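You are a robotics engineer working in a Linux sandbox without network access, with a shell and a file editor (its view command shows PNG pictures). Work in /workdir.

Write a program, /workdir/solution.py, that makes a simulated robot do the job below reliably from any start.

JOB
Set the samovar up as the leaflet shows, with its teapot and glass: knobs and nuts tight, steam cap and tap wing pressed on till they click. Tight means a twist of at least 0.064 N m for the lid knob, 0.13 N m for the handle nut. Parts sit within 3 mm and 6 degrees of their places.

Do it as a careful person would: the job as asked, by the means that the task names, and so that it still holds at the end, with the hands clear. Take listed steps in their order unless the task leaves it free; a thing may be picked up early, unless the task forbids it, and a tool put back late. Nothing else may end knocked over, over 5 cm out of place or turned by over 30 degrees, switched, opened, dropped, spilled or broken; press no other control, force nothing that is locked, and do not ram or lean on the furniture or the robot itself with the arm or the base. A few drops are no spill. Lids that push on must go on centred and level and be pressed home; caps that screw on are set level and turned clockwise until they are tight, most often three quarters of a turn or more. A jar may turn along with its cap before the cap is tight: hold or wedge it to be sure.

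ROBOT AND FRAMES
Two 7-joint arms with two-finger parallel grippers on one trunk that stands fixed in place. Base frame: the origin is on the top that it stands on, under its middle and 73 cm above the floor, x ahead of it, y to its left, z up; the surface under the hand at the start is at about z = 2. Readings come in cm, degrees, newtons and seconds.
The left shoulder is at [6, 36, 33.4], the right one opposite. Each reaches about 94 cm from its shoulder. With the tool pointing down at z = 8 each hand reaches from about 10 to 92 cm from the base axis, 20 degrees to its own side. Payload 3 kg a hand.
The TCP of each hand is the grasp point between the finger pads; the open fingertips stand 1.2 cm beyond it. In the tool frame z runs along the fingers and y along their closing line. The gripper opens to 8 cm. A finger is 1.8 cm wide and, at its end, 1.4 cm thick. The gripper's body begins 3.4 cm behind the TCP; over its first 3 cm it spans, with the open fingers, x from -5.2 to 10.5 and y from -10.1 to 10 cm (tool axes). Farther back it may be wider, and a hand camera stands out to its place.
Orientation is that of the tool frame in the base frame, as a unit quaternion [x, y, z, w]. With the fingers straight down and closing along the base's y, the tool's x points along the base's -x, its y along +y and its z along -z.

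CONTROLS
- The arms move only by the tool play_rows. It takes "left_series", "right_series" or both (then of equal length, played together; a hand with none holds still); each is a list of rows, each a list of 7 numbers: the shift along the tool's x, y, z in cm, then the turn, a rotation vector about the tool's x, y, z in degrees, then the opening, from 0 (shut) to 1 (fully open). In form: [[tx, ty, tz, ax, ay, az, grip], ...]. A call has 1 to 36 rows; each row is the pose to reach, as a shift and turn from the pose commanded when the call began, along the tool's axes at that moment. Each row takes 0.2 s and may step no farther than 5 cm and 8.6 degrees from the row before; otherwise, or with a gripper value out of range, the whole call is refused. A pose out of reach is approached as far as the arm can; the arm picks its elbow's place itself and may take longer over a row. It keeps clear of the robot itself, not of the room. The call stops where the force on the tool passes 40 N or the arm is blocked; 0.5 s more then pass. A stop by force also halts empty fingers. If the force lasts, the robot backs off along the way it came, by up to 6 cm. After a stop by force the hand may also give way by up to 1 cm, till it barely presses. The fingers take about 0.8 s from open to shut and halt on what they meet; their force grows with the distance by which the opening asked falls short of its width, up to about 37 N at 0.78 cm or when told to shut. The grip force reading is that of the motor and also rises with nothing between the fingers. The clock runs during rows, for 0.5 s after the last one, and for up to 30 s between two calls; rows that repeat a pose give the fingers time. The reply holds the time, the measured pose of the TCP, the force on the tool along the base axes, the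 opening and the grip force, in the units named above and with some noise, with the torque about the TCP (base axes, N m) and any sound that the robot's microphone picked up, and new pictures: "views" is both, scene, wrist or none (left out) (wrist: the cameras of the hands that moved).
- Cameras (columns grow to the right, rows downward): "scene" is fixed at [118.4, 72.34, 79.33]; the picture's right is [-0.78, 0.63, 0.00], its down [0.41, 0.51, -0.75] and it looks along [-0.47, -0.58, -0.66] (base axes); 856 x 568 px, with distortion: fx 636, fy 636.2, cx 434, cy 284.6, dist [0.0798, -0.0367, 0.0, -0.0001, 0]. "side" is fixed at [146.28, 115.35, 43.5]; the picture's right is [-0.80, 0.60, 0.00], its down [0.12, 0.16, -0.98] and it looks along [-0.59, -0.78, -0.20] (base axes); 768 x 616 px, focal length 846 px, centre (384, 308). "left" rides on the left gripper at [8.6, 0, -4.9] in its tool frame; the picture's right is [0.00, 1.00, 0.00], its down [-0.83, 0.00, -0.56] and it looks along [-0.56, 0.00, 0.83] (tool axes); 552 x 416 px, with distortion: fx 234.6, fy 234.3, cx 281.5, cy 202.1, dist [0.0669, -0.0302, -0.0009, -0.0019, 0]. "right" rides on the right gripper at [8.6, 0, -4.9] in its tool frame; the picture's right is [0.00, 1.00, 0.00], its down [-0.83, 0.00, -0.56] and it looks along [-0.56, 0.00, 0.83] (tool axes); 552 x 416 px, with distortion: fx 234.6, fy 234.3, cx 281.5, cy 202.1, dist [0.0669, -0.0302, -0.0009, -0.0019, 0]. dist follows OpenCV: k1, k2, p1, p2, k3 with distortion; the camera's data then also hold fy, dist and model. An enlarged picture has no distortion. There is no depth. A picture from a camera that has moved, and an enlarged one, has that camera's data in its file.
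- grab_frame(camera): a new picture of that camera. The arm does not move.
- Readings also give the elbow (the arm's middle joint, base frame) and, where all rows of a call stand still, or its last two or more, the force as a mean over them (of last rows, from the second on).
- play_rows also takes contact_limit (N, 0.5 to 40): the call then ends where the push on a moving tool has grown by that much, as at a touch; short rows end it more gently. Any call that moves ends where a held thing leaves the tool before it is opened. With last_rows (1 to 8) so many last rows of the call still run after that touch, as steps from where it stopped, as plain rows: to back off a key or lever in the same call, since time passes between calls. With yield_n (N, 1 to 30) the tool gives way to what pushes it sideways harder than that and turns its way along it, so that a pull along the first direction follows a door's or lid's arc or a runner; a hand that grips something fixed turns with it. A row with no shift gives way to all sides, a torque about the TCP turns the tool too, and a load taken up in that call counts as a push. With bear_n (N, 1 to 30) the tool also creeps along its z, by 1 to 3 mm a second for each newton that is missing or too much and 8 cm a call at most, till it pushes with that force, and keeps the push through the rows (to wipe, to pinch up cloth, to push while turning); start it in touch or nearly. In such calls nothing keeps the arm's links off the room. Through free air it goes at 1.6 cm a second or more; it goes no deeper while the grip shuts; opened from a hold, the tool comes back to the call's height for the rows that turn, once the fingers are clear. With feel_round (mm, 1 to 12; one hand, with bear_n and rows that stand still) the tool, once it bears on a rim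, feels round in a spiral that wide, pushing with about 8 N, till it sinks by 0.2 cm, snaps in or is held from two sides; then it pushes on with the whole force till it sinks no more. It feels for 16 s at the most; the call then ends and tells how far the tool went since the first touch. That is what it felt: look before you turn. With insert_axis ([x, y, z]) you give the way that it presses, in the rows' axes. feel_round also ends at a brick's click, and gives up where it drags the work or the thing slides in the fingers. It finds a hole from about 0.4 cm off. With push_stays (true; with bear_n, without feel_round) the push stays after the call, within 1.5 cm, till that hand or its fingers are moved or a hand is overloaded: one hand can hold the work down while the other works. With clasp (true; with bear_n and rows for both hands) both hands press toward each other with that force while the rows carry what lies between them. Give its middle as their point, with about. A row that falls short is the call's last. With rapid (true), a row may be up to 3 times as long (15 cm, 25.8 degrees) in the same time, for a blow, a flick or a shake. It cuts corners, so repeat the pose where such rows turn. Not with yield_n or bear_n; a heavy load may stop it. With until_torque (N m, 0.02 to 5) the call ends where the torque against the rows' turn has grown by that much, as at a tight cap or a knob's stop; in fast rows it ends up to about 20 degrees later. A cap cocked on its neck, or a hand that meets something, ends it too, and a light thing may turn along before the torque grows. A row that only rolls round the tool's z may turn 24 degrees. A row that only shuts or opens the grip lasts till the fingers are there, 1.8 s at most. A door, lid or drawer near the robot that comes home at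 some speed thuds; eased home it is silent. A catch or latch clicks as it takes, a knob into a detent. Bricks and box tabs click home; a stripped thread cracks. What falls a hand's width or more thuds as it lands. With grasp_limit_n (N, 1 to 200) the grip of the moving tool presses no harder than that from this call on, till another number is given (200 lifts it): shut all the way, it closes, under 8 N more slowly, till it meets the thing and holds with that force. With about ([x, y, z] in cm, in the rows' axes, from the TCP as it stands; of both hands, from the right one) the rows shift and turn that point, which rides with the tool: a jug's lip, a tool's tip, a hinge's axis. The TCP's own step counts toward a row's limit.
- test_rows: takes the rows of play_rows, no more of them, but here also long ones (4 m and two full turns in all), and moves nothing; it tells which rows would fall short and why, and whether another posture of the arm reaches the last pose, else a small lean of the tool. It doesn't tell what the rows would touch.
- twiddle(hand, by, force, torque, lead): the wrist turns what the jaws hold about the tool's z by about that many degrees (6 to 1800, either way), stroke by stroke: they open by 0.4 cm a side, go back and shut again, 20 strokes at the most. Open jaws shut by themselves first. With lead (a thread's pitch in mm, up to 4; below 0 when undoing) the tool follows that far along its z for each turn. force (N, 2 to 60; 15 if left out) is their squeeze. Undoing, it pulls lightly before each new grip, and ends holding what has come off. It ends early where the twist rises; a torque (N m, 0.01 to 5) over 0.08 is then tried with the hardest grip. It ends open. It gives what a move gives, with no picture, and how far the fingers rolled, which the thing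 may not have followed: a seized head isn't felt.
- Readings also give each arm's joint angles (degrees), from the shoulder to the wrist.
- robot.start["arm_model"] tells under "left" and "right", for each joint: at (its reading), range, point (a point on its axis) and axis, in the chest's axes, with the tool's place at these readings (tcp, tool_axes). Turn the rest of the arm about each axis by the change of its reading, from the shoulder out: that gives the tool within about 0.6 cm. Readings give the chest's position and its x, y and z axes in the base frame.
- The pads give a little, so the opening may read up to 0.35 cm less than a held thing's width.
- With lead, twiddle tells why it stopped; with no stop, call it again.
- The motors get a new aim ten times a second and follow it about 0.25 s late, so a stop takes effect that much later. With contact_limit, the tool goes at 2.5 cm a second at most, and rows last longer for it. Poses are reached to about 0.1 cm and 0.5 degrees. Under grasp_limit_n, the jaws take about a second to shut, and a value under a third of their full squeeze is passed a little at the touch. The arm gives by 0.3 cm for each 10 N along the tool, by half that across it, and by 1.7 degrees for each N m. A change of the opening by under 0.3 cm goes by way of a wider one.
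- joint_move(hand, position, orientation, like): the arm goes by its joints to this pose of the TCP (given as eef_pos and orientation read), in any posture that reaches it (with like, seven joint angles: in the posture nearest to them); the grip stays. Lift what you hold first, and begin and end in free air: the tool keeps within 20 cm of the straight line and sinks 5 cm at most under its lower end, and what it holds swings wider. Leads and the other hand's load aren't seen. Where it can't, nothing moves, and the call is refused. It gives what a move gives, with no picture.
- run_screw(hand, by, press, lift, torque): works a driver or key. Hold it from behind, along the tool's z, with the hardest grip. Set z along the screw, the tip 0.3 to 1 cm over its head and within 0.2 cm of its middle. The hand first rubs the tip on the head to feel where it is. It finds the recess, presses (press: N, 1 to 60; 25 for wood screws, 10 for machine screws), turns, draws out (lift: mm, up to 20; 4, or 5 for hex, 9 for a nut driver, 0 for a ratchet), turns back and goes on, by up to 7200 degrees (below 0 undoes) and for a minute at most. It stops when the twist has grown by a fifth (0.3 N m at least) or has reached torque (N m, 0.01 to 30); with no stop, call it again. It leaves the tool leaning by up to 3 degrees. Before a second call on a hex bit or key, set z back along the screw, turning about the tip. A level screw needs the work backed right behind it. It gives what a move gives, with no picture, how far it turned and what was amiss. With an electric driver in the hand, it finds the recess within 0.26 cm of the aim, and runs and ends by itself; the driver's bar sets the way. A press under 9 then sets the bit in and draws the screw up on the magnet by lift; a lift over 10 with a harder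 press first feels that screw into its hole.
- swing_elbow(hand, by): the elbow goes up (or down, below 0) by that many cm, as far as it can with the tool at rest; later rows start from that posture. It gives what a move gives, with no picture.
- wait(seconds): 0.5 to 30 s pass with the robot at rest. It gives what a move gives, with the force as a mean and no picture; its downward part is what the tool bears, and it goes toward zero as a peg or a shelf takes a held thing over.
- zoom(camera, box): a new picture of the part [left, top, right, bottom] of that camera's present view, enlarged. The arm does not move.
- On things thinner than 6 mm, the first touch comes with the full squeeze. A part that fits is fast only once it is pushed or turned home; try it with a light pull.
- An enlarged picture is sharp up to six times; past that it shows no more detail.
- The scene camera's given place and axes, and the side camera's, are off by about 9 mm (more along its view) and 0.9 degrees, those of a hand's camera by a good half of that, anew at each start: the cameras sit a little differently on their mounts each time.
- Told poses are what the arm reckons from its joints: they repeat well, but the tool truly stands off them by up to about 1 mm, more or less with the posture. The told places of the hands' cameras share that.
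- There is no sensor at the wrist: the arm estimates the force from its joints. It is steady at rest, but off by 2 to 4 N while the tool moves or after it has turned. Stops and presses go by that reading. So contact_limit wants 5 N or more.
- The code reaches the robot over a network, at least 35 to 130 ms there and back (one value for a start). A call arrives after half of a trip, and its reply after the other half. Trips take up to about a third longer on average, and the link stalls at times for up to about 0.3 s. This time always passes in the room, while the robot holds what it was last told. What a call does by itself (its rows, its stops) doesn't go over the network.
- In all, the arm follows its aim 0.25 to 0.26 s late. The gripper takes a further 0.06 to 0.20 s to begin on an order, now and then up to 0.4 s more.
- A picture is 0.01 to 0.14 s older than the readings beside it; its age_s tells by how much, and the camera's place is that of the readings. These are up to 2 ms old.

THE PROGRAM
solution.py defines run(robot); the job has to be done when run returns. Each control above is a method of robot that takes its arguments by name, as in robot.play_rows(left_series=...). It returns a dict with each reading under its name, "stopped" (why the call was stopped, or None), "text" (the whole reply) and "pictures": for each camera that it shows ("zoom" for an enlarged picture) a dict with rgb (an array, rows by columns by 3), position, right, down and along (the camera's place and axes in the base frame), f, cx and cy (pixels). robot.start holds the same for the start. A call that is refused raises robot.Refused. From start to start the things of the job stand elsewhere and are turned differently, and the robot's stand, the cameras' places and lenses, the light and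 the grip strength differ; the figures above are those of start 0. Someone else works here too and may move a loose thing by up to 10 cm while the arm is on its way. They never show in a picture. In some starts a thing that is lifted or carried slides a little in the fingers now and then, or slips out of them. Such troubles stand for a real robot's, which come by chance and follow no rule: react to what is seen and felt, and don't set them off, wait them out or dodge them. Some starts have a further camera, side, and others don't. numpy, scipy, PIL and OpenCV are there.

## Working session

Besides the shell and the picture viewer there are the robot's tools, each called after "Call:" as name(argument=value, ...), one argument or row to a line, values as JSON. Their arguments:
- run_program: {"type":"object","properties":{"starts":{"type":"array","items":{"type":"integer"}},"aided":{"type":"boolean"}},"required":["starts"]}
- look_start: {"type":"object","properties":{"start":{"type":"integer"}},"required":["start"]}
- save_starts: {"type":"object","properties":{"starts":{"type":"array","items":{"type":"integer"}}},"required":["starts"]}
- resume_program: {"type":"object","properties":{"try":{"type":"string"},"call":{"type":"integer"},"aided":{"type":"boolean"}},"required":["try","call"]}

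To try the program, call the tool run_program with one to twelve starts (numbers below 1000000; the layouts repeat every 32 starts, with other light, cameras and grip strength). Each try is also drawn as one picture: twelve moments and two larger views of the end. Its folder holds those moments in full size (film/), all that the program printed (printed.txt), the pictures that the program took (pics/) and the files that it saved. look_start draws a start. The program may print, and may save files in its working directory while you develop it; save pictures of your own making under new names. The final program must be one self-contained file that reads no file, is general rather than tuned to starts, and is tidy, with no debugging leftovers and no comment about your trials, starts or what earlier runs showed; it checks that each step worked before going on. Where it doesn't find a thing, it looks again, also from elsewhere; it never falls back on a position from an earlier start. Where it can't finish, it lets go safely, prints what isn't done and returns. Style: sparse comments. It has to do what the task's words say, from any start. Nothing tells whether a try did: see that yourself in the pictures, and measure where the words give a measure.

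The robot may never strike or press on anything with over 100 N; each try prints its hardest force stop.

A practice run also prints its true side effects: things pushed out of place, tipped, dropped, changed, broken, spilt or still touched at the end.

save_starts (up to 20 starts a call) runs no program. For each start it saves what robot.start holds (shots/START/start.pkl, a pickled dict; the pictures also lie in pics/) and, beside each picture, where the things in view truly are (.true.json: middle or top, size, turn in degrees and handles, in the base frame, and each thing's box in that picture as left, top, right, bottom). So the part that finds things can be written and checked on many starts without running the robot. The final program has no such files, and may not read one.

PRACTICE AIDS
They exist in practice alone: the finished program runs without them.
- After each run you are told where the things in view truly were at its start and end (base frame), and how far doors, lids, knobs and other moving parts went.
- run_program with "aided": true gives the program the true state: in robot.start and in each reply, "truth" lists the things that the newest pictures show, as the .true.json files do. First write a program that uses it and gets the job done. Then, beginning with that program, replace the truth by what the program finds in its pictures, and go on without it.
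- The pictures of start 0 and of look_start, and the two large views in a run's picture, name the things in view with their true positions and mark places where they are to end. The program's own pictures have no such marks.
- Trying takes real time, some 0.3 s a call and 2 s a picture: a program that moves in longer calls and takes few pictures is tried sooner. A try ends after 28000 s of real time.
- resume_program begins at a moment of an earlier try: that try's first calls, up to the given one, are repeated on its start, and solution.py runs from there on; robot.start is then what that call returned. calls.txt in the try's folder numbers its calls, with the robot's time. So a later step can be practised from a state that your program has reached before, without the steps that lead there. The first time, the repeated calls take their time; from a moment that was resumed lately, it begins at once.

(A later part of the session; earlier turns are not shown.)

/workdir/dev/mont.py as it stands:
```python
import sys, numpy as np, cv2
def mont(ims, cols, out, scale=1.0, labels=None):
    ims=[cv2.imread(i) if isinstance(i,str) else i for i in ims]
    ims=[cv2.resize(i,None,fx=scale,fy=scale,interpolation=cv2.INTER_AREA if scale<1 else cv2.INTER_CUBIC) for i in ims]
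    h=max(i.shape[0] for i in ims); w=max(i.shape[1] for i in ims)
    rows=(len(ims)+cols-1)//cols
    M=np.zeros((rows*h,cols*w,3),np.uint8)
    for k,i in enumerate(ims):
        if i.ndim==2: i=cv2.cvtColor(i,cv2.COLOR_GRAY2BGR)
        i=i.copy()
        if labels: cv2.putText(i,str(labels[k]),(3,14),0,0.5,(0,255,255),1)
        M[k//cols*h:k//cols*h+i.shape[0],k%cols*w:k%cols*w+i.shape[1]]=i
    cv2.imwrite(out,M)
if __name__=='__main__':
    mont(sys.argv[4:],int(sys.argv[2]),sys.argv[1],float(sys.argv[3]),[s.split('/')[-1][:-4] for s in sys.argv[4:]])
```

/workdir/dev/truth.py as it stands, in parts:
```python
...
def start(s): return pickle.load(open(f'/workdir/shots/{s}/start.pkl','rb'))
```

Call:
run_program(
  starts=[6],
  aided=true,
)

```text
start 6: the program ran to its end; ended at 0 s after 7 calls; force stops 0; side effects: none; picture: runs/003_start6/film.png
truly, at the start (base frame, cm): samovar body middle [67.0, 5.3, 10.4], turned 90.0 degrees; fire tube middle [72.2, -37.9, 9.5], turned 84.0 degrees; samovar lid middle [57.0, -20.2, 4.2], turned 57.0 degrees; handle grip middle [62.4, -33.2, 4.8], turned -16.0 degrees; handle grip middle [76.4, -9.8, 4.0], turned 9.0 degrees; samovar crown middle [62.0, 28.8, 4.7], turned 23.0 degrees; tap spindle middle [49.9, 5.8, 4.1], turned 85.0 degrees; small teapot middle [49.2, 22.1, 5.5], turned -177.0 degrees; tea strainer middle [73.2, 21.6, 4.2], turned -2.0 degrees; small teapot lid middle [59.7, 41.7, 4.4], turned 18.0 degrees; glass holder middle [85.8, 25.1, 4.6], turned 128.0 degrees; waisted tea glass middle [75.6, 50.9, 5.6], turned -166.0 degrees; lid knob middle [70.5, -26.1, 4.0], turned -86.0 degrees; handle nut middle [77.2, -18.8, 3.7], turned -148.0 degrees; lid knob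 middle [72.0, -9.3, 3.2], turned 114.0 degrees; handle nut middle [83.6, -5.5, 2.9], turned 29.0 degrees
truly, at the end (base frame, cm): samovar body middle [67.0, 5.3, 10.4], turned 90.0 degrees; fire tube middle [72.2, -37.9, 9.5], turned 84.0 degrees; samovar lid middle [57.0, -20.2, 4.2], turned 57.0 degrees; handle grip middle [62.4, -33.2, 4.8], turned -16.0 degrees; handle grip middle [76.4, -9.8, 4.0], turned 9.0 degrees; samovar crown middle [62.0, 28.8, 4.7], turned 23.0 degrees; tap spindle middle [49.9, 5.8, 4.1], turned 85.0 degrees; small teapot middle [49.2, 22.1, 5.5], turned -177.0 degrees; tea strainer middle [73.2, 21.6, 4.2], turned -2.0 degrees; small teapot lid middle [59.7, 41.7, 4.4], turned 18.0 degrees; glass holder middle [85.8, 25.1, 4.6], turned 128.0 degrees; waisted tea glass middle [75.6, 50.9, 5.6], turned -166.0 degrees; lid knob middle [70.5, -26.1, 4.0], turned -86.0 degrees; handle nut middle [77.2, -18.8, 3.7], turned -148.0 degrees; lid knob middle [72.0, -9.3, 3.2], turned 114.0 degrees; handle nut middle [83.6, -5.5, 2.9], turned 29.0 degrees
tilt': 0, 'foot_top_z': [2.8, 5.2]}, {'name': 'handle nut', 'centre': [77.2, -18.8, 3.7], 'size': [1.9, 1.9, 1.8], 'yaw': -148.0, 'tilt': 0, 'foot_top_z': [2.8, 4.6]}, {'name': 'lid knob', 'centre': [72.0, -9.3, 3.2], 'size': [1.9, 1.9, 2.4], 'yaw': 114.0, 'tilt': 0, 'foot_top_z': [2.0, 4.4]}, {'name': 'handle nut', 'centre': [83.6, -5.5, 2.9], 'size': [1.9, 1.9, 1.8], 'yaw': 29.0, 'tilt': 0, 'foot_top_z': [2.0, 3.8]}]
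1.6162304878234863 {'position': array([115.62,  69.03,  81.32]), 'right': array([-0.7446,  0.6675,  0.    ]), 'down': array([ 0.4607,  0.5139, -0.7237]), 'along': array([-0.4831, -0.5388, -0.6902]), 'f': 3310.0, 'cx': -425.8, 'cy': 1017.9, 'age_s': 0.082, 'rgb': (569, 856, 3)}
1.0460634231567383 {'position': array([115.62,  69.03,  81.32]), 'right': array([-0.7446,  0.6675,  0.    ]), 'down': array([ 0.4607,  0.5139, -0.7237]), 'along': array([-0.4831, -0.5388, -0.6902]), 'f': 3312.6, 'cx': -927.7, 'cy': 874.7, 'age_s': 0.075, 'rgb': (569, 856, 3)}
1.0005927085876465 {'position': array([115.62,  69.03,  81.32]), 'right': array([-0.7446,  0.6675,  0.    ]), 'down': array([ 0.4607,  0.5139, -0.7237]), 'along': array([-0.4831, -0.5388, -0.6902]), 'f': 3333.8, 'cx': -1324.0, 'cy': 678.3, 'age_s': 0.079, 'rgb': (569, 856, 3)}
1.0166079998016357 {'position': array([115.62,  69.03,  81.32]), 'right': array([-0.7446,  0.6675,  0.    ]), 'down': array([ 0.4607,  0.5139, -0.7237]), 'along': array([-0.4831, -0.5388, -0.6902]), 'f': 3304.7, 'cx': -398.0, 'cy': 622.7, 'age_s': 0.092, 'rgb': (569, 856, 3)}
1.0987255573272705 {'position': array([115.62,  69.03,  81.32]), 'right': array([-0.7446,  0.6675,  0.    ]), 'down': array([ 0.4607,  0.5139, -0.7237]), 'along': array([-0.4831, -0.5388, -0.6902]), 'f': 3315.2, 'cx': -875.3, 'cy': 480.9, 'age_s': 0.075, 'rgb': (569, 856, 3)}
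1.0136349201202393 {'position': array([115.62,  69.03,  81.32]), 'right': array([-0.7446,  0.6675,  0.    ]), 'down': array([ 0.4607,  0.5139, -0.7237]), 'along': array([-0.4831, -0.5388, -0.6902]), 'f': 3328.5, 'cx': -1212.9, 'cy': 310.4, 'age_s': 0.078, 'rgb': (569, 856, 3)}
1.083122968673706 {'position': array([115.62,  69.03,  81.32]), 'right': array([-0.7446,  0.6675,  0.    ]), 'down': array([ 0.4607,  0.5139, -0.7237]), 'along': array([-0.4831, -0.5388, -0.6902]), 'f': 2877.0, 'cx': -594.3, 'cy': 171.0, 'age_s': 0.072, 'rgb': (569, 856, 3)}
4.97 times; it has an f, cx and cy of its own
['stopped', 'text', '4.97 times; it has an f, cx and cy of its own', 'truth', 'pictures']
```

```bash
cd /workdir; ls -R runs/003_start6; head -c 900 runs/003_start6/printed.txt; cat runs/003_start6/calls.txt; python3 dev/mont.py v/a.png 2 1 $(ls runs/003_start6/pics/*zoom*.png | head -6)
```

```text
runs/003_start6:
calls.txt
film
film.png
pics
printed.txt
solution.py

runs/003_start6/film:
00_0s.png
01_0s.png
02_0s.png
03_0s.png
04_0s.png
05_0s.png
06_0s.png
07_0s.png
08_0s.png
09_0s.png
10_0s.png
11_0s.png

runs/003_start6/pics:
000_left.json
000_left.png
000_right.json
000_right.png
000_scene.json
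000_scene.png
000_side.json
000_side.png
001_zoom.json
001_zoom.png
002_zoom.json
002_zoom.png
003_zoom.json
003_zoom.png
004_zoom.json
004_zoom.png
005_zoom.json
005_zoom.png
006_zoom.json
006_zoom.png
007_zoom.json
007_zoom.png
/workdir/runs/003_start6 2 3.13.15 (main, Aug  5 2026, 12:25:43) [GCC 15.3.0]
['stopped', 'text', 'clock', 'left_eef_pos', 'left_orientation', 'left_wrist_force', 'left_wrist_torque', 'left_finger_gap', 'left_grasp_force', 'left_joint angles', 'left_elbow', 'right_eef_pos', 'right_orientation', 'right_wrist_force', 'right_wrist_torque', 'right_finger_gap', 'right_grasp_force', 'right_joint angles', 'right_elbow', 'chest position', 'chest axes', 'truth', 'pictures', 'arm_model']
[{'name': 'samovar body', 'centre': [67.0, 5.3, 10.4], 'size': [22.4, 26.0, 16.8], 'yaw': 90.0, 'tilt': 0, 'foot_top_z': [2.0, 18.8]}, {'name': 'fire tube', 'centre': [72.2, -37.9, 9.5], 'size': [3.8, 3.8, 15.0], 'yaw': 84.0, 'tilt': 0, 'foot_top_z': [2.0, 17.0]}, {'name': 'samovar lid', 'centre': [57.0, -20.2, 4.2], 'size': [12.0, 11.7, 2.8], 'yaw': 57.0, 'tilt': 0, 'foot_top_z': [2.8, 5.6]}, {'name': 'handle gri1 0.1 s zoom
2 0.1 s zoom
3 0.2 s zoom
4 0.3 s zoom
5 0.3 s zoom
6 0.4 s zoom
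7 0.5 s zoom
```

View /workdir/v/a.png

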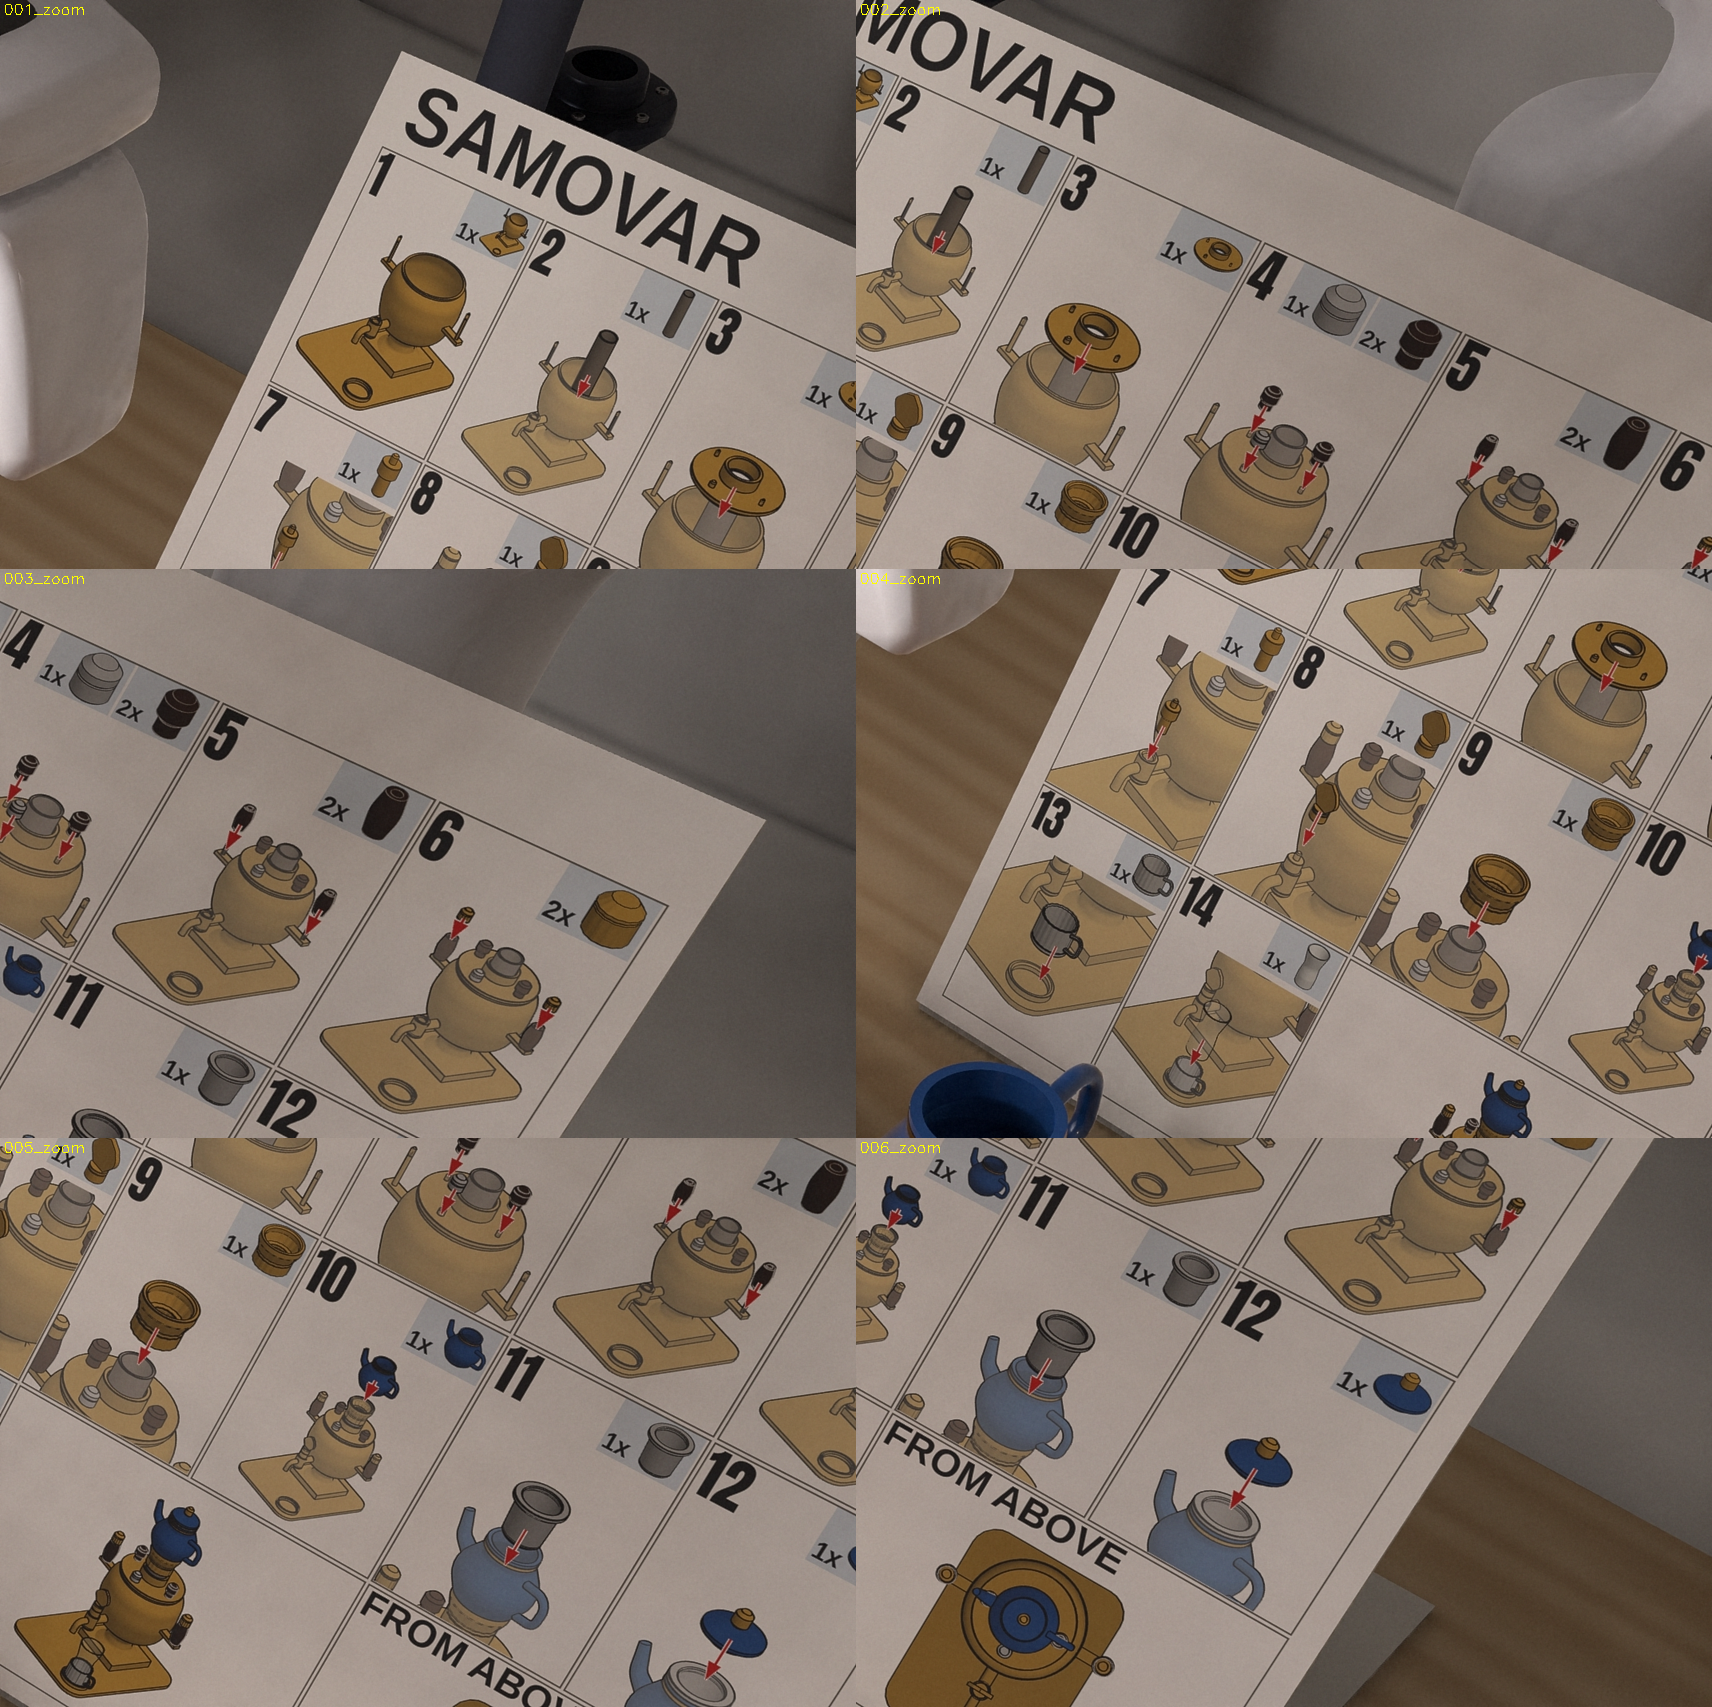

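View /workdir/runs/003_start6/pics/007_zoom.png

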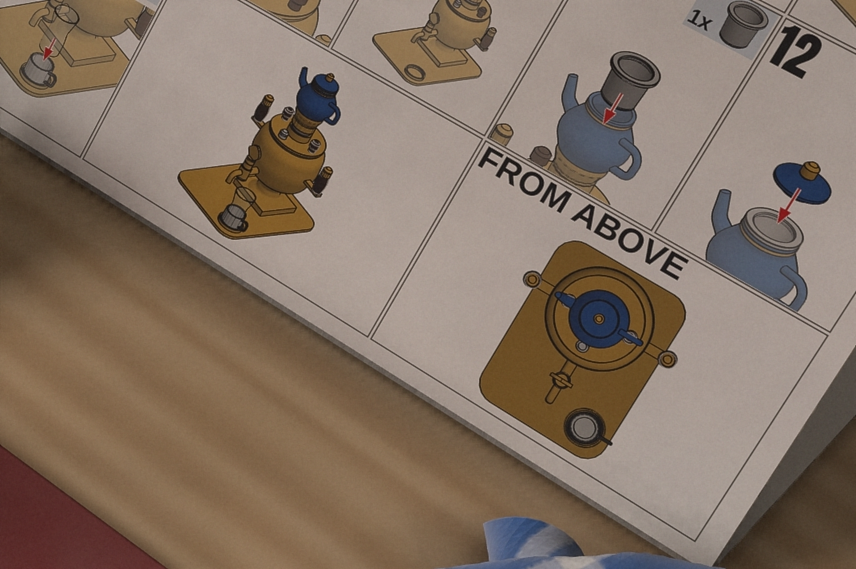

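View /workdir/runs/003_start6/film.png

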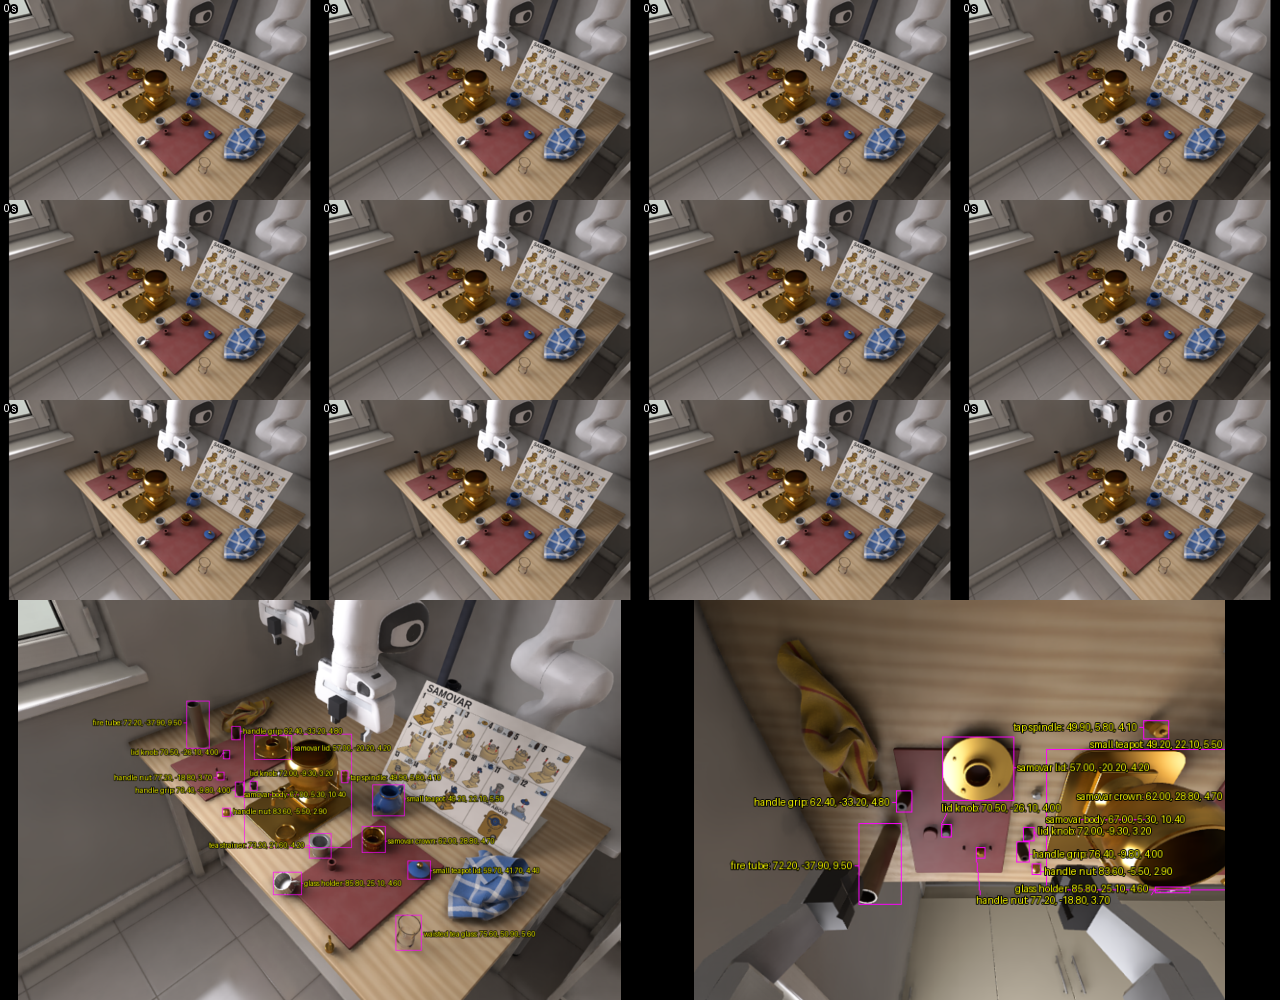

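```bash
cd /workdir; cat > dev/base0.py <<'E'
import numpy as np, time, pickle, cv2
from scipy.spatial.transform import Rotation as Rot
def pose(R,p):
    T=np.eye(4); T[:3,:3]=R; T[:3,3]=p; return T
def rot(ax,deg):
    v=np.zeros(3); v['xyz'.index(ax)]=np.radians(deg); return Rot.from_rotvec(v).as_matrix()
DOWN=np.diag([-1.,1,-1])
def down(yaw=0,tilt=0): return rot('z',yaw)@DOWN@rot('y',tilt)
def proj(p,X):
    X=np.atleast_2d(X)-p['position']
    x=X@p['right']/(X@p['along']); y=X@p['down']/(X@p['along'])
    if 'dist' in p:
        k1,k2,p1,p2,k3=p['dist']; r=x*x+y*y; s=1+k1*r+k2*r*r
        x,y=x*s+2*p1*x*y+p2*(r+2*x*x),y*s+p1*(r+2*y*y)+2*p2*x*y
    return np.c_[p['f']*x+p['cx'],p.get('fy',p['f'])*y+p['cy']]
class B:
    def __init__(s,robot):
        s.r=robot; s.st=dict(robot.start); s.grip={h:s.st[h+'_finger_gap']/8 for h in('left','right')}; s.log=[]
        s.grip={h:(1. if g>0.98 else 0.) for h,g in s.grip.items()}
    def call(s,name,**k):
        t=time.time(); c=s.st['clock']
        r=getattr(s.r,name)(**k); s.st.update({a:b for a,b in r.items() if a!='pictures'})
        if r['stopped']: print(name,'STOP',r['stopped'])
        s.dt=(time.time()-t,s.st['clock']-c)
        return r
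    def T(s,h): return pose(Rot.from_quat(s.st[h+'_orientation']).as_matrix(),s.st[h+'_eef_pos'])
    def rows(s,h,T,step=4.,ast=8.):
        D=np.linalg.inv(s.T(h))@T
        v=np.degrees(Rot.from_matrix(D[:3,:3]).as_rotvec())
        n=int(max(1,np.ceil(np.linalg.norm(D[:3,3])/step),np.ceil(np.linalg.norm(v)/ast)))
        return [[*map(float,D[:3,3]*k/n),*map(float,v*k/n),float(s.grip[h])] for k in range(1,n+1)]
    def move(s,h,T,step=4.,hold=0,**k):
        while True:
            rows=s.rows(h,T,step); rows+=rows[-1:]*hold
            r=s.call('play_rows',**{h+'_series':rows[:36]},**k)
            if len(rows)<=36 or r['stopped']: return r
    def setgrip(s,h,g,**k):
        s.grip[h]=g; return s.call('play_rows',**{h+'_series':[[0,0,0,0,0,0,g]]*2},**k)
    def keep(s,p,cam,tag):
        p=dict(p); p['cam']=cam; p['tag']=tag
        for h in('left','right'):
            p['T'+h]=s.T(h); p['gap'+h]=s.st[h+'_finger_gap']; p['q'+h]=s.st[h+'_joint angles']
        s.log.append(p); return p
    def grab(s,cam,tag=''): return s.keep(s.call('grab_frame',camera=cam)['pictures'][cam],cam,tag)
    def zoom(s,cam,box,tag=''): return s.keep(s.call('zoom',camera=cam,box=[float(b) for b in box])['pictures']['zoom'],cam,tag)
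    def zoom_at(s,cam,p,X,k,tag=''):
        H,W=p['rgb'].shape[:2]; u=proj(p,X)[0]; w,h=W/k/2,H/k/2
        u=np.clip(u,[w,h],[W-w,H-h]); return s.zoom(cam,[u[0]-w,u[1]-h,u[0]+w,u[1]+h],tag)
    def save(s): pickle.dump(s.log,open('log.pkl','wb'))
E
cat > solution.py <<'E'
import sys; sys.path.insert(0,'/workdir/dev')
from base0 import *
def run(robot):
    b=B(robot); P=robot.start['pictures']
    try:
        tr=robot.start['truth']
        seen=set()
        for t in tr:
            if t['name'] in seen and t['name'] not in('handle nut','lid knob'): continue
            seen.add(t['name'])
            b.zoom_at('side',P['side'],t['centre'],6 if t['name']!='samovar body' else 4,t['name'])
        b.zoom('side',[240,340,368,443],'wingcap')
        a=P['side']['along']; az=np.degrees(np.arctan2(a[1],a[0]))
        b.move('right',pose(down(0),[50,-35,36]))
        print(b.dt)
        X=np.array([75,22,32.]); d=X-P['side']['position']; az=np.degrees(np.arctan2(d[1],d[0]))
        for yaw in (az+90,az+180,az+270):
            r=b.move('left',pose(down(yaw),X)); print(b.dt,r['text'])
            b.zoom_at('side',P['side'],X+[0,0,5],3.6,'hand%d'%yaw)
            b.zoom_at('side',P['side'],X+[0,0,14],1.6,'arm%d'%yaw)
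        b.move('left',pose(down(0),X))
        for g in (1,0.5,0):
            b.setgrip('left',g); print(b.dt)
            b.grab('left','fing'); print(b.dt)
            b.zoom('left',[100,146,460,416],'fing'); print(b.dt)
        b.zoom('left',[235,265,327,334],'fing')
    finally: b.save()
E
```

```text
(no output)
```

Call:
run_program(
  starts=[0],
  aided=true,
)

```text
start 0: the program ran to its end; ended at 20 s after 37 calls; force stops 0; side effects: none; picture: runs/004_start0/film.png
truly, at the start (base frame, cm): samovar body middle [56.9, 7.1, 10.4], turned 84.0 degrees; fire tube middle [67.2, -39.7, 9.5], turned 12.0 degrees; samovar lid middle [58.8, -25.2, 4.2], turned 107.0 degrees; handle grip middle [73.2, -17.0, 4.8], turned 94.0 degrees; handle grip middle [49.9, -11.7, 4.0], turned -42.0 degrees; samovar crown middle [83.1, 28.4, 4.7], turned -75.0 degrees; tap spindle middle [73.9, 5.6, 4.1], turned 99.0 degrees; small teapot middle [61.9, 43.0, 6.3], turned 2.0 degrees; tea strainer middle [46.7, 30.9, 4.2], turned -178.0 degrees; small teapot lid middle [81.2, 16.9, 3.6], turned -163.0 degrees; glass holder middle [85.7, 41.0, 4.6], turned 4.0 degrees; waisted tea glass middle [73.9, 35.2, 6.4], turned -166.0 degrees; lid knob middle [83.4, -9.5, 3.2], turned -57.0 degrees; handle nut middle [85.9, -38.5, 2.9], turned 165.0 degrees; lid knob middle [82.4, -28.0, 4.0], turned 68.0 degrees; handle nut middle [78.3, -2.3, 2.9], turned -45.0 degrees
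truly, at the end (base frame, cm): samovar body middle [56.9, 7.1, 10.4], turned 84.0 degrees; fire tube middle [67.2, -39.7, 9.5], turned 12.0 degrees; samovar lid middle [58.8, -25.2, 4.2], turned 107.0 degrees; handle grip middle [73.2, -17.0, 4.8], turned 94.0 degrees; handle grip middle [49.9, -11.7, 4.0], turned -42.0 degrees; samovar crown middle [83.1, 28.4, 4.7], turned -75.0 degrees; tap spindle middle [73.9, 5.6, 4.1], turned 99.0 degrees; small teapot middle [61.9, 43.0, 6.3], turned 2.0 degrees; tea strainer middle [46.7, 30.9, 4.2], turned -178.0 degrees; small teapot lid middle [81.2, 16.9, 3.6], turned -163.0 degrees; glass holder middle [85.7, 41.0, 4.6], turned 4.0 degrees; waisted tea glass middle [73.9, 35.2, 6.4], turned -166.0 degrees; lid knob middle [83.4, -9.5, 3.2], turned -57.0 degrees; handle nut middle [85.9, -38.5, 2.9], turned 165.0 degrees; lid knob middle [82.4, -28.0, 4.0], turned 68.0 degrees; handle nut middle [78.3, -2.3, 2.9], turned -45.0 degrees
5]
left_elbow: [28.4, 32.31, 56.91]
right_eef_pos: [49.98, -35.03, 35.95]
right_orientation: [0.0, 1.0, 0.0, 0.0]
right_wrist_force: [0.3, 1.8, 1.9]
right_wrist_torque: [-0.16, 0.12, 0.07]
right_finger_gap: 8.0
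right_grasp_force: 0.2
right_joint angles: [2.6, -19.8, -1.2, 135.6, -0.5, 64.2, 1.7]
right_elbow: [3.11, -36.32, 65.89]
left joints allow a turn about the tool's z of: [200.0, -150.0]
chest position: [0.02, -0.01, 33.4]
chest axes: [[1.0, 0.0, 0.0], [0.0, 1.0, 0.0], [0.0, 0.0, 1.0]]
(2.23331356048584, 3.0) clock: 7.8
left_eef_pos: [75.0, 22.04, 31.97]
left_orientation: [-0.448, 0.894, 0.0, 0.001]
left_wrist_force: [0.2, -1.9, -0.4]
left_wrist_torque: [0.11, 0.11, -0.14]
left_finger_gap: 8.0
left_grasp_force: 0.2
left_joint angles: [17.1, 29.2, -7.4, 79.5, 3.7, 71.5, 62.7]
left_elbow: [27.9, 30.39, 57.0]
right_eef_pos: [49.98, -35.02, 35.94]
right_orientation: [0.0, 1.0, 0.0, -0.001]
right_wrist_force: [-0.1, 1.5, 2.1]
right_wrist_torque: [-0.08, 0.01, 0.06]
right_finger_gap: 8.0
right_grasp_force: 0.0
right_joint angles: [2.6, -19.8, -1.2, 135.6, -0.4, 64.3, 1.7]
right_elbow: [3.11, -36.32, 65.89]
left joints allow a turn about the tool's z of: [290.0, -60.0]
chest position: [0.02, -0.01, 33.4]
chest axes: [[1.0, 0.0, 0.0], [0.0, 1.0, 0.0], [0.0, 0.0, 1.0]]
(2.8403289318084717, 3.6000000000000005) clock: 11.4
left_eef_pos: [74.9, 21.94, 32.03]
left_orientation: [0.935, -0.356, 0.0, -0.001]
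left_wrist_force: [2.6, -3.1, -1.1]
left_wrist_torque: [0.06, 0.22, -0.16]
left_finger_gap: 8.0
left_grasp_force: 0.1
left_joint angles: [55.9, 84.0, -109.2, 74.5, 89.1, 110.0, 118.5]
left_elbow: [29.9, 14.61, 39.4]
left hand out of reach, approached as far as the arm can: row 12 (row 12: joint 7 at its end (1 is at the shoulder); short by 0.0 cm and 4.0 degrees)
right_eef_pos: [49.95, -35.04, 35.95]
right_orientation: [0.0, 1.0, 0.0, -0.001]
right_wrist_force: [-0.1, 1.1, 1.3]
right_wrist_torque: [-0.08, 0.04, 0.11]
right_finger_gap: 8.0
right_grasp_force: 0.0
right_joint angles: [2.6, -19.8, -1.2, 135.6, -0.4, 64.3, 1.6]
right_elbow: [3.0, -36.3, 65.89]
left joints allow a turn about the tool's z of: [320.0, 0.0]
chest position: [0.02, -0.01, 33.4]
chest axes: [[1.0, -0.0001, 0.0], [0.0001, 1.0, 0.0], [0.0, 0.0, 1.0]]
(1.6315724849700928, 1.0)
(0.980271577835083, 0.0)
(0.746769905090332, 0.0)
(1.1457314491271973, 1.4000000000000021)
(0.8863909244537354, 0.0)
(0.7792367935180664, 0.0)
(0.9449496269226074, 1.5)
(0.8969686031341553, 0.0)
(0.7481863498687744, 0.0)
```

```bash
cd /workdir; cat runs/004*/printed.txt | tail -60 | cut -c1-300
```

```text
right_orientation: [0.0, 1.0, 0.0, 0.0]
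right_wrist_force: [0.3, 1.8, 1.9]
right_wrist_torque: [-0.16, 0.12, 0.07]
right_finger_gap: 8.0
right_grasp_force: 0.2
right_joint angles: [2.6, -19.8, -1.2, 135.6, -0.5, 64.2, 1.7]
right_elbow: [3.11, -36.32, 65.89]
left joints allow a turn about the tool's z of: [200.0, -150.0]
chest position: [0.02, -0.01, 33.4]
chest axes: [[1.0, 0.0, 0.0], [0.0, 1.0, 0.0], [0.0, 0.0, 1.0]]
(2.23331356048584, 3.0) clock: 7.8
left_eef_pos: [75.0, 22.04, 31.97]
left_orientation: [-0.448, 0.894, 0.0, 0.001]
left_wrist_force: [0.2, -1.9, -0.4]
left_wrist_torque: [0.11, 0.11, -0.14]
left_finger_gap: 8.0
left_grasp_force: 0.2
left_joint angles: [17.1, 29.2, -7.4, 79.5, 3.7, 71.5, 62.7]
left_elbow: [27.9, 30.39, 57.0]
right_eef_pos: [49.98, -35.02, 35.94]
right_orientation: [0.0, 1.0, 0.0, -0.001]
right_wrist_force: [-0.1, 1.5, 2.1]
right_wrist_torque: [-0.08, 0.01, 0.06]
right_finger_gap: 8.0
right_grasp_force: 0.0
right_joint angles: [2.6, -19.8, -1.2, 135.6, -0.4, 64.3, 1.7]
right_elbow: [3.11, -36.32, 65.89]
left joints allow a turn about the tool's z of: [290.0, -60.0]
chest position: [0.02, -0.01, 33.4]
chest axes: [[1.0, 0.0, 0.0], [0.0, 1.0, 0.0], [0.0, 0.0, 1.0]]
(2.8403289318084717, 3.6000000000000005) clock: 11.4
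left_eef_pos: [74.9, 21.94, 32.03]
left_orientation: [0.935, -0.356, 0.0, -0.001]
left_wrist_force: [2.6, -3.1, -1.1]
left_wrist_torque: [0.06, 0.22, -0.16]
left_finger_gap: 8.0
left_grasp_force: 0.1
left_joint angles: [55.9, 84.0, -109.2, 74.5, 89.1, 110.0, 118.5]
left_elbow: [29.9, 14.61, 39.4]
left hand out of reach, approached as far as the arm can: row 12 (row 12: joint 7 at its end (1 is at the shoulder); short by 0.0 cm and 4.0 degrees)
right_eef_pos: [49.95, -35.04, 35.95]
right_orientation: [0.0, 1.0, 0.0, -0.001]
right_wrist_force: [-0.1, 1.1, 1.3]
right_wrist_torque: [-0.08, 0.04, 0.11]
right_finger_gap: 8.0
right_grasp_force: 0.0
right_joint angles: [2.6, -19.8, -1.2, 135.6, -0.4, 64.3, 1.6]
right_elbow: [3.0, -36.3, 65.89]
left joints allow a turn about the tool's z of: [320.0, 0.0]
chest position: [0.02, -0.01, 33.4]
chest axes: [[1.0, -0.0001, 0.0], [0.0001, 1.0, 0.0], [0.0, 0.0, 1.0]]
(1.6315724849700928, 1.0)
(0.980271577835083, 0.0)
(0.746769905090332, 0.0)
(1.1457314491271973, 1.4000000000000021)
(0.8863909244537354, 0.0)
(0.7792367935180664, 0.0)
(0.9449496269226074, 1.5)
(0.8969686031341553, 0.0)
(0.7481863498687744, 0.0)
```

```bash
cd /workdir; cat > dev/prof.py <<'E'
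import sys; sys.path.insert(0,'/workdir/dev')
from base0 import *; from mont import mont; from truth import *
def rect(p,O,ex,ez,xr,zr,ppc,grid=True,gamma=0.7):
    xs=np.arange(xr[0],xr[1],1/ppc); zs=np.arange(zr[1],zr[0],-1/ppc)
    X=O+xs[None,:,None]*ex+zs[:,None,None]*ez
    u=proj(p,X.reshape(-1,3)).reshape(len(zs),len(xs),2).astype(np.float32)
    im=cv2.remap(np.ascontiguousarray(p['rgb'][...,::-1]),u[...,0],u[...,1],cv2.INTER_CUBIC)
    im=(255*(im/255.)**gamma).astype(np.uint8)
    if grid:
        o=im.copy(); st=1 if ppc<100 else .5
        for x in np.arange(np.ceil(xr[0]),xr[1],st):
            c=int(round((x-xr[0])*ppc)); cv2.line(o,(c,0),(c,9999),(255,255,0),1)
            if x==int(x): cv2.putText(im,'%g'%x,(c,im.shape[0]-3),0,.4,(0,255,0))
        for z in np.arange(np.ceil(zr[0]),zr[1],st):
            c=int(round((zr[1]-z)*ppc)); cv2.line(o,(0,c),(9999,c),(255,255,0),1)
            if z==int(z): cv2.putText(im,'%g'%z,(0,c),0,.4,(0,255,0))
        im=cv2.addWeighted(im,.8,o,.2,0)
    return im
E
python3 - <<'E'
import sys; sys.path.insert(0,'dev')
from prof import *
L=pickle.load(open('runs/004_start0/log.pkl','rb'))
ims=[]
for p in L:
    if p['tag'].startswith('hand') and not p['tag'].startswith('handle'):
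        T=p['Tleft']; O=T[:3,3]; d=O-p['position']; ex=np.cross(d,[0,0,1]); ex/=np.linalg.norm(ex); print(ex@T[:3,:3])
        ims.append(rect(p,O,ex,np.array([0,0,1.]),(-16,16),(-3,19),26))
for p in L:
    if p['tag'].startswith('arm'): ims.append(p['rgb'][...,::-1][:572])
mont(ims,2,'v/a.png')
E
```

```text
[ 0.99998942 -0.00383974  0.00253193]
[-1.06296244e-02  9.99943119e-01 -8.76996763e-04]
[-9.97181023e-01  7.50312107e-02  5.69138152e-04]
```

View /workdir/v/a.png

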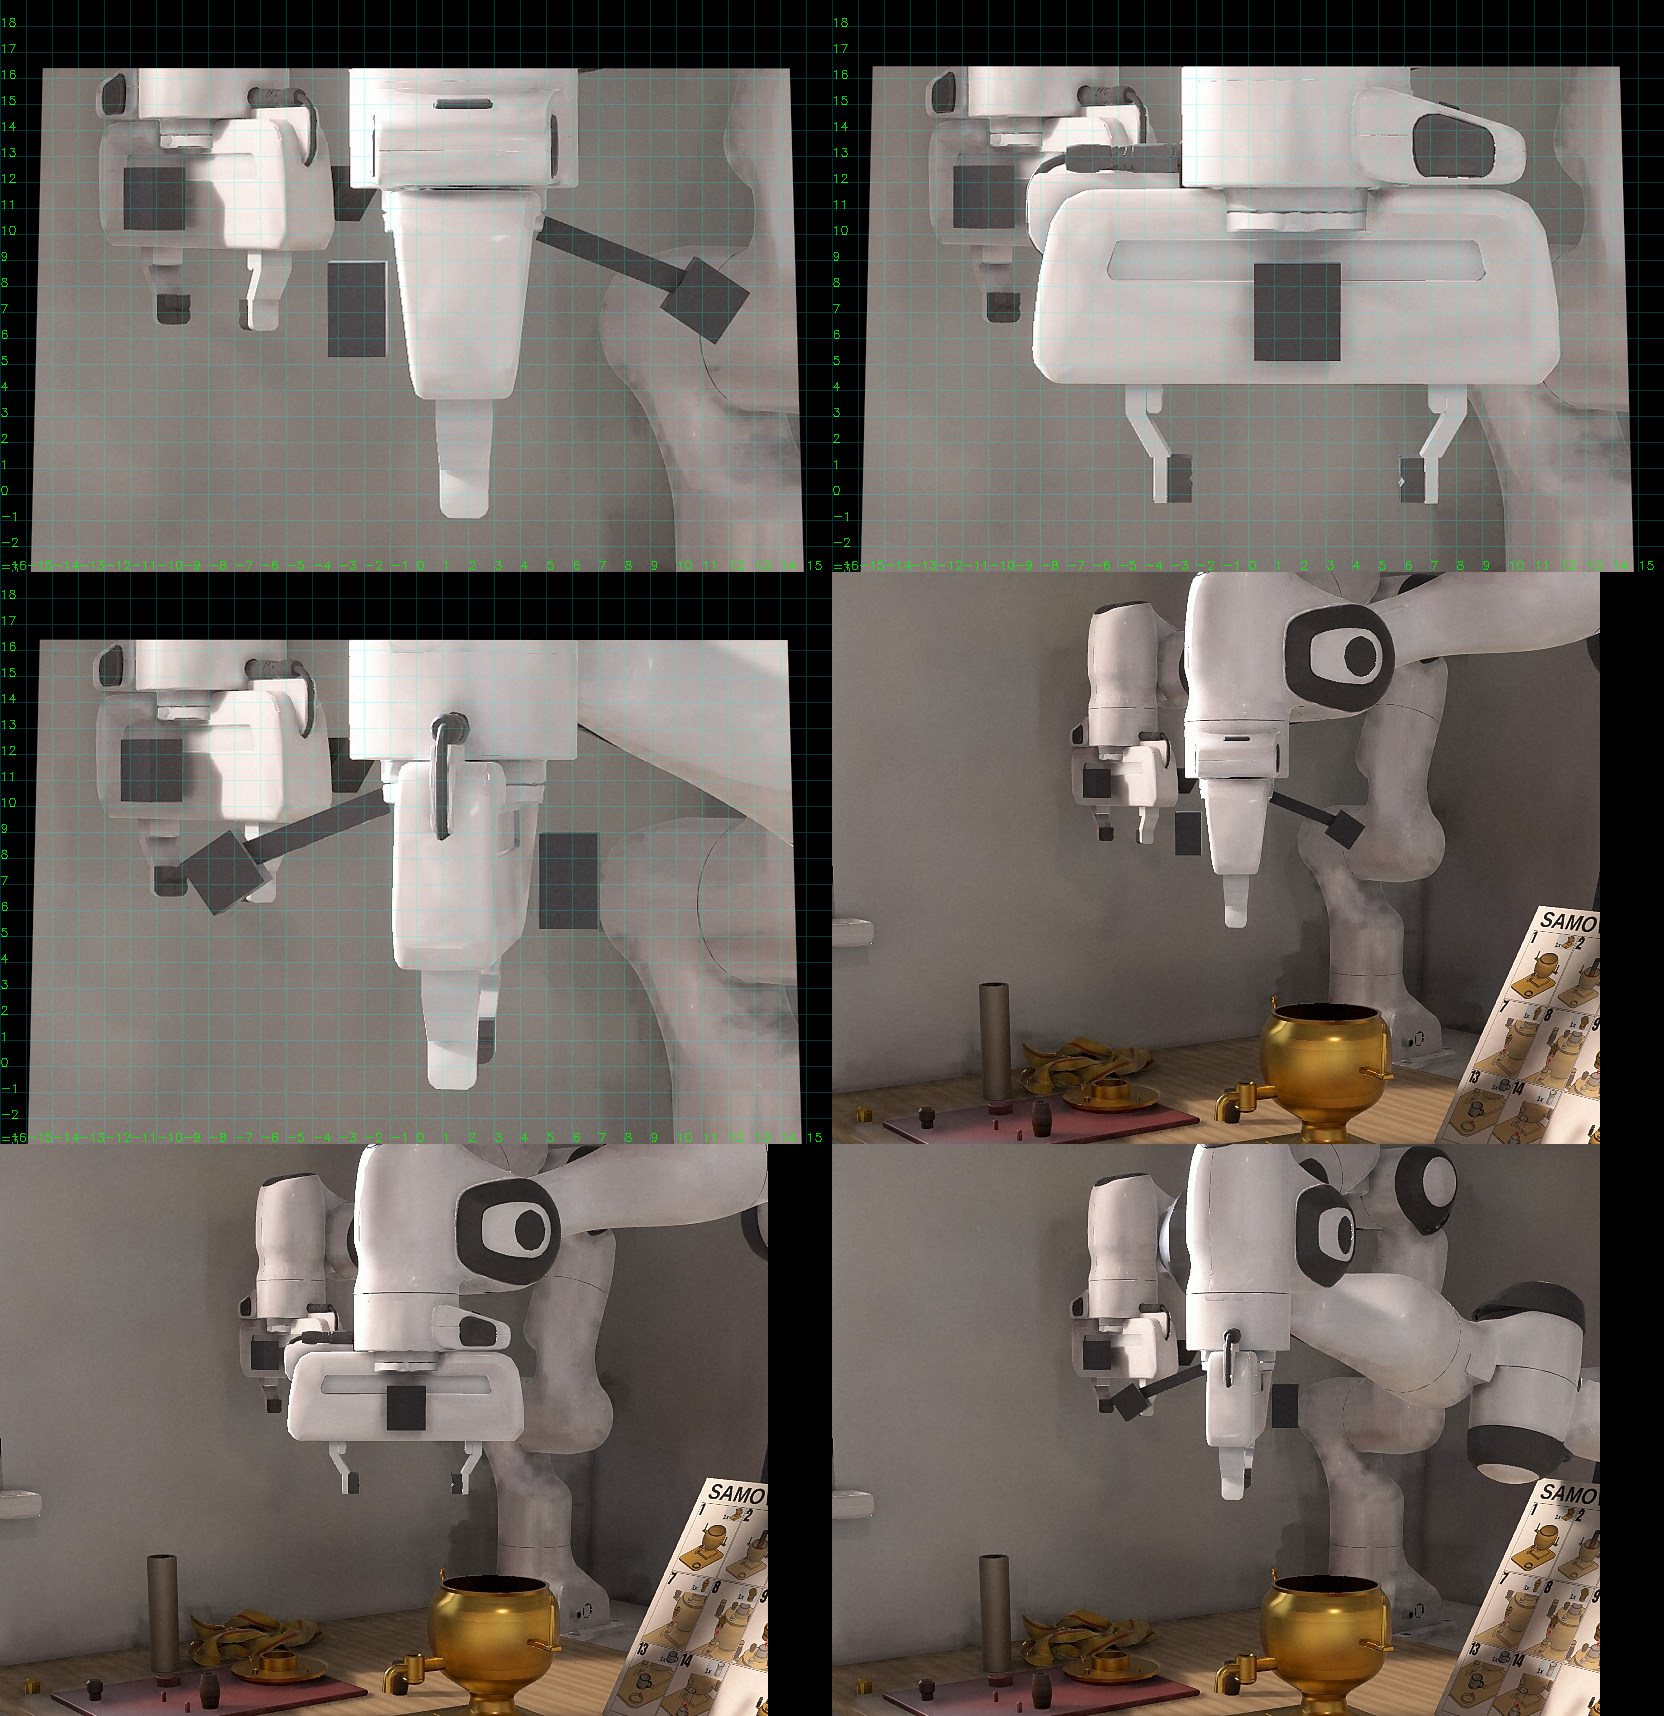

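```bash
cd /workdir; python3 - <<'E'
import sys; sys.path.insert(0,'dev')
from prof import *
L=pickle.load(open('runs/004_start0/log.pkl','rb'))
for i,p in enumerate(L): print(i,p['tag'],p['f'],p['rgb'].shape)
g=lambda i:(255*(L[i]['rgb'][...,::-1]/255.)**.7).astype(np.uint8)
mont([g(i) for i in (0,2,5,6,9,15)],2,'v/a.png')
mont([p['rgb'][...,::-1] for p in L if p['tag']=='fing'][1:],3,'v/b.png')
E
```

```text
0 samovar body 3384.9 (616, 768, 3)
1 fire tube 5075.7 (616, 768, 3)
2 samovar lid 5075.7 (616, 768, 3)
3 handle grip 5075.7 (616, 768, 3)
4 samovar crown 5075.7 (616, 768, 3)
5 tap spindle 5075.7 (616, 768, 3)
6 small teapot 5077.3 (616, 768, 3)
7 tea strainer 5075.7 (616, 768, 3)
8 small teapot lid 5075.7 (616, 768, 3)
9 glass holder 5075.7 (616, 768, 3)
10 waisted tea glass 5075.7 (616, 768, 3)
11 lid knob 5077.3 (616, 768, 3)
12 handle nut 5075.7 (616, 768, 3)
13 lid knob 5077.3 (616, 768, 3)
14 handle nut 5075.7 (616, 768, 3)
15 wingcap 5060.9 (616, 768, 3)
16 hand-37 3045.5 (616, 768, 3)
17 arm-37 1354.0 (616, 768, 3)
18 hand52 3045.5 (616, 768, 3)
19 arm52 1354.0 (616, 768, 3)
20 hand142 3045.5 (616, 768, 3)
21 arm142 1354.0 (616, 768, 3)
22 fing 234.6 (416, 552, 3)
23 fing 370.4 (417, 552, 3)
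24 fing 234.6 (416, 552, 3)
25 fing 370.4 (417, 552, 3)
26 fing 234.6 (416, 552, 3)
27 fing 370.4 (417, 552, 3)
28 fing 1415.6 (417, 552, 3)
```

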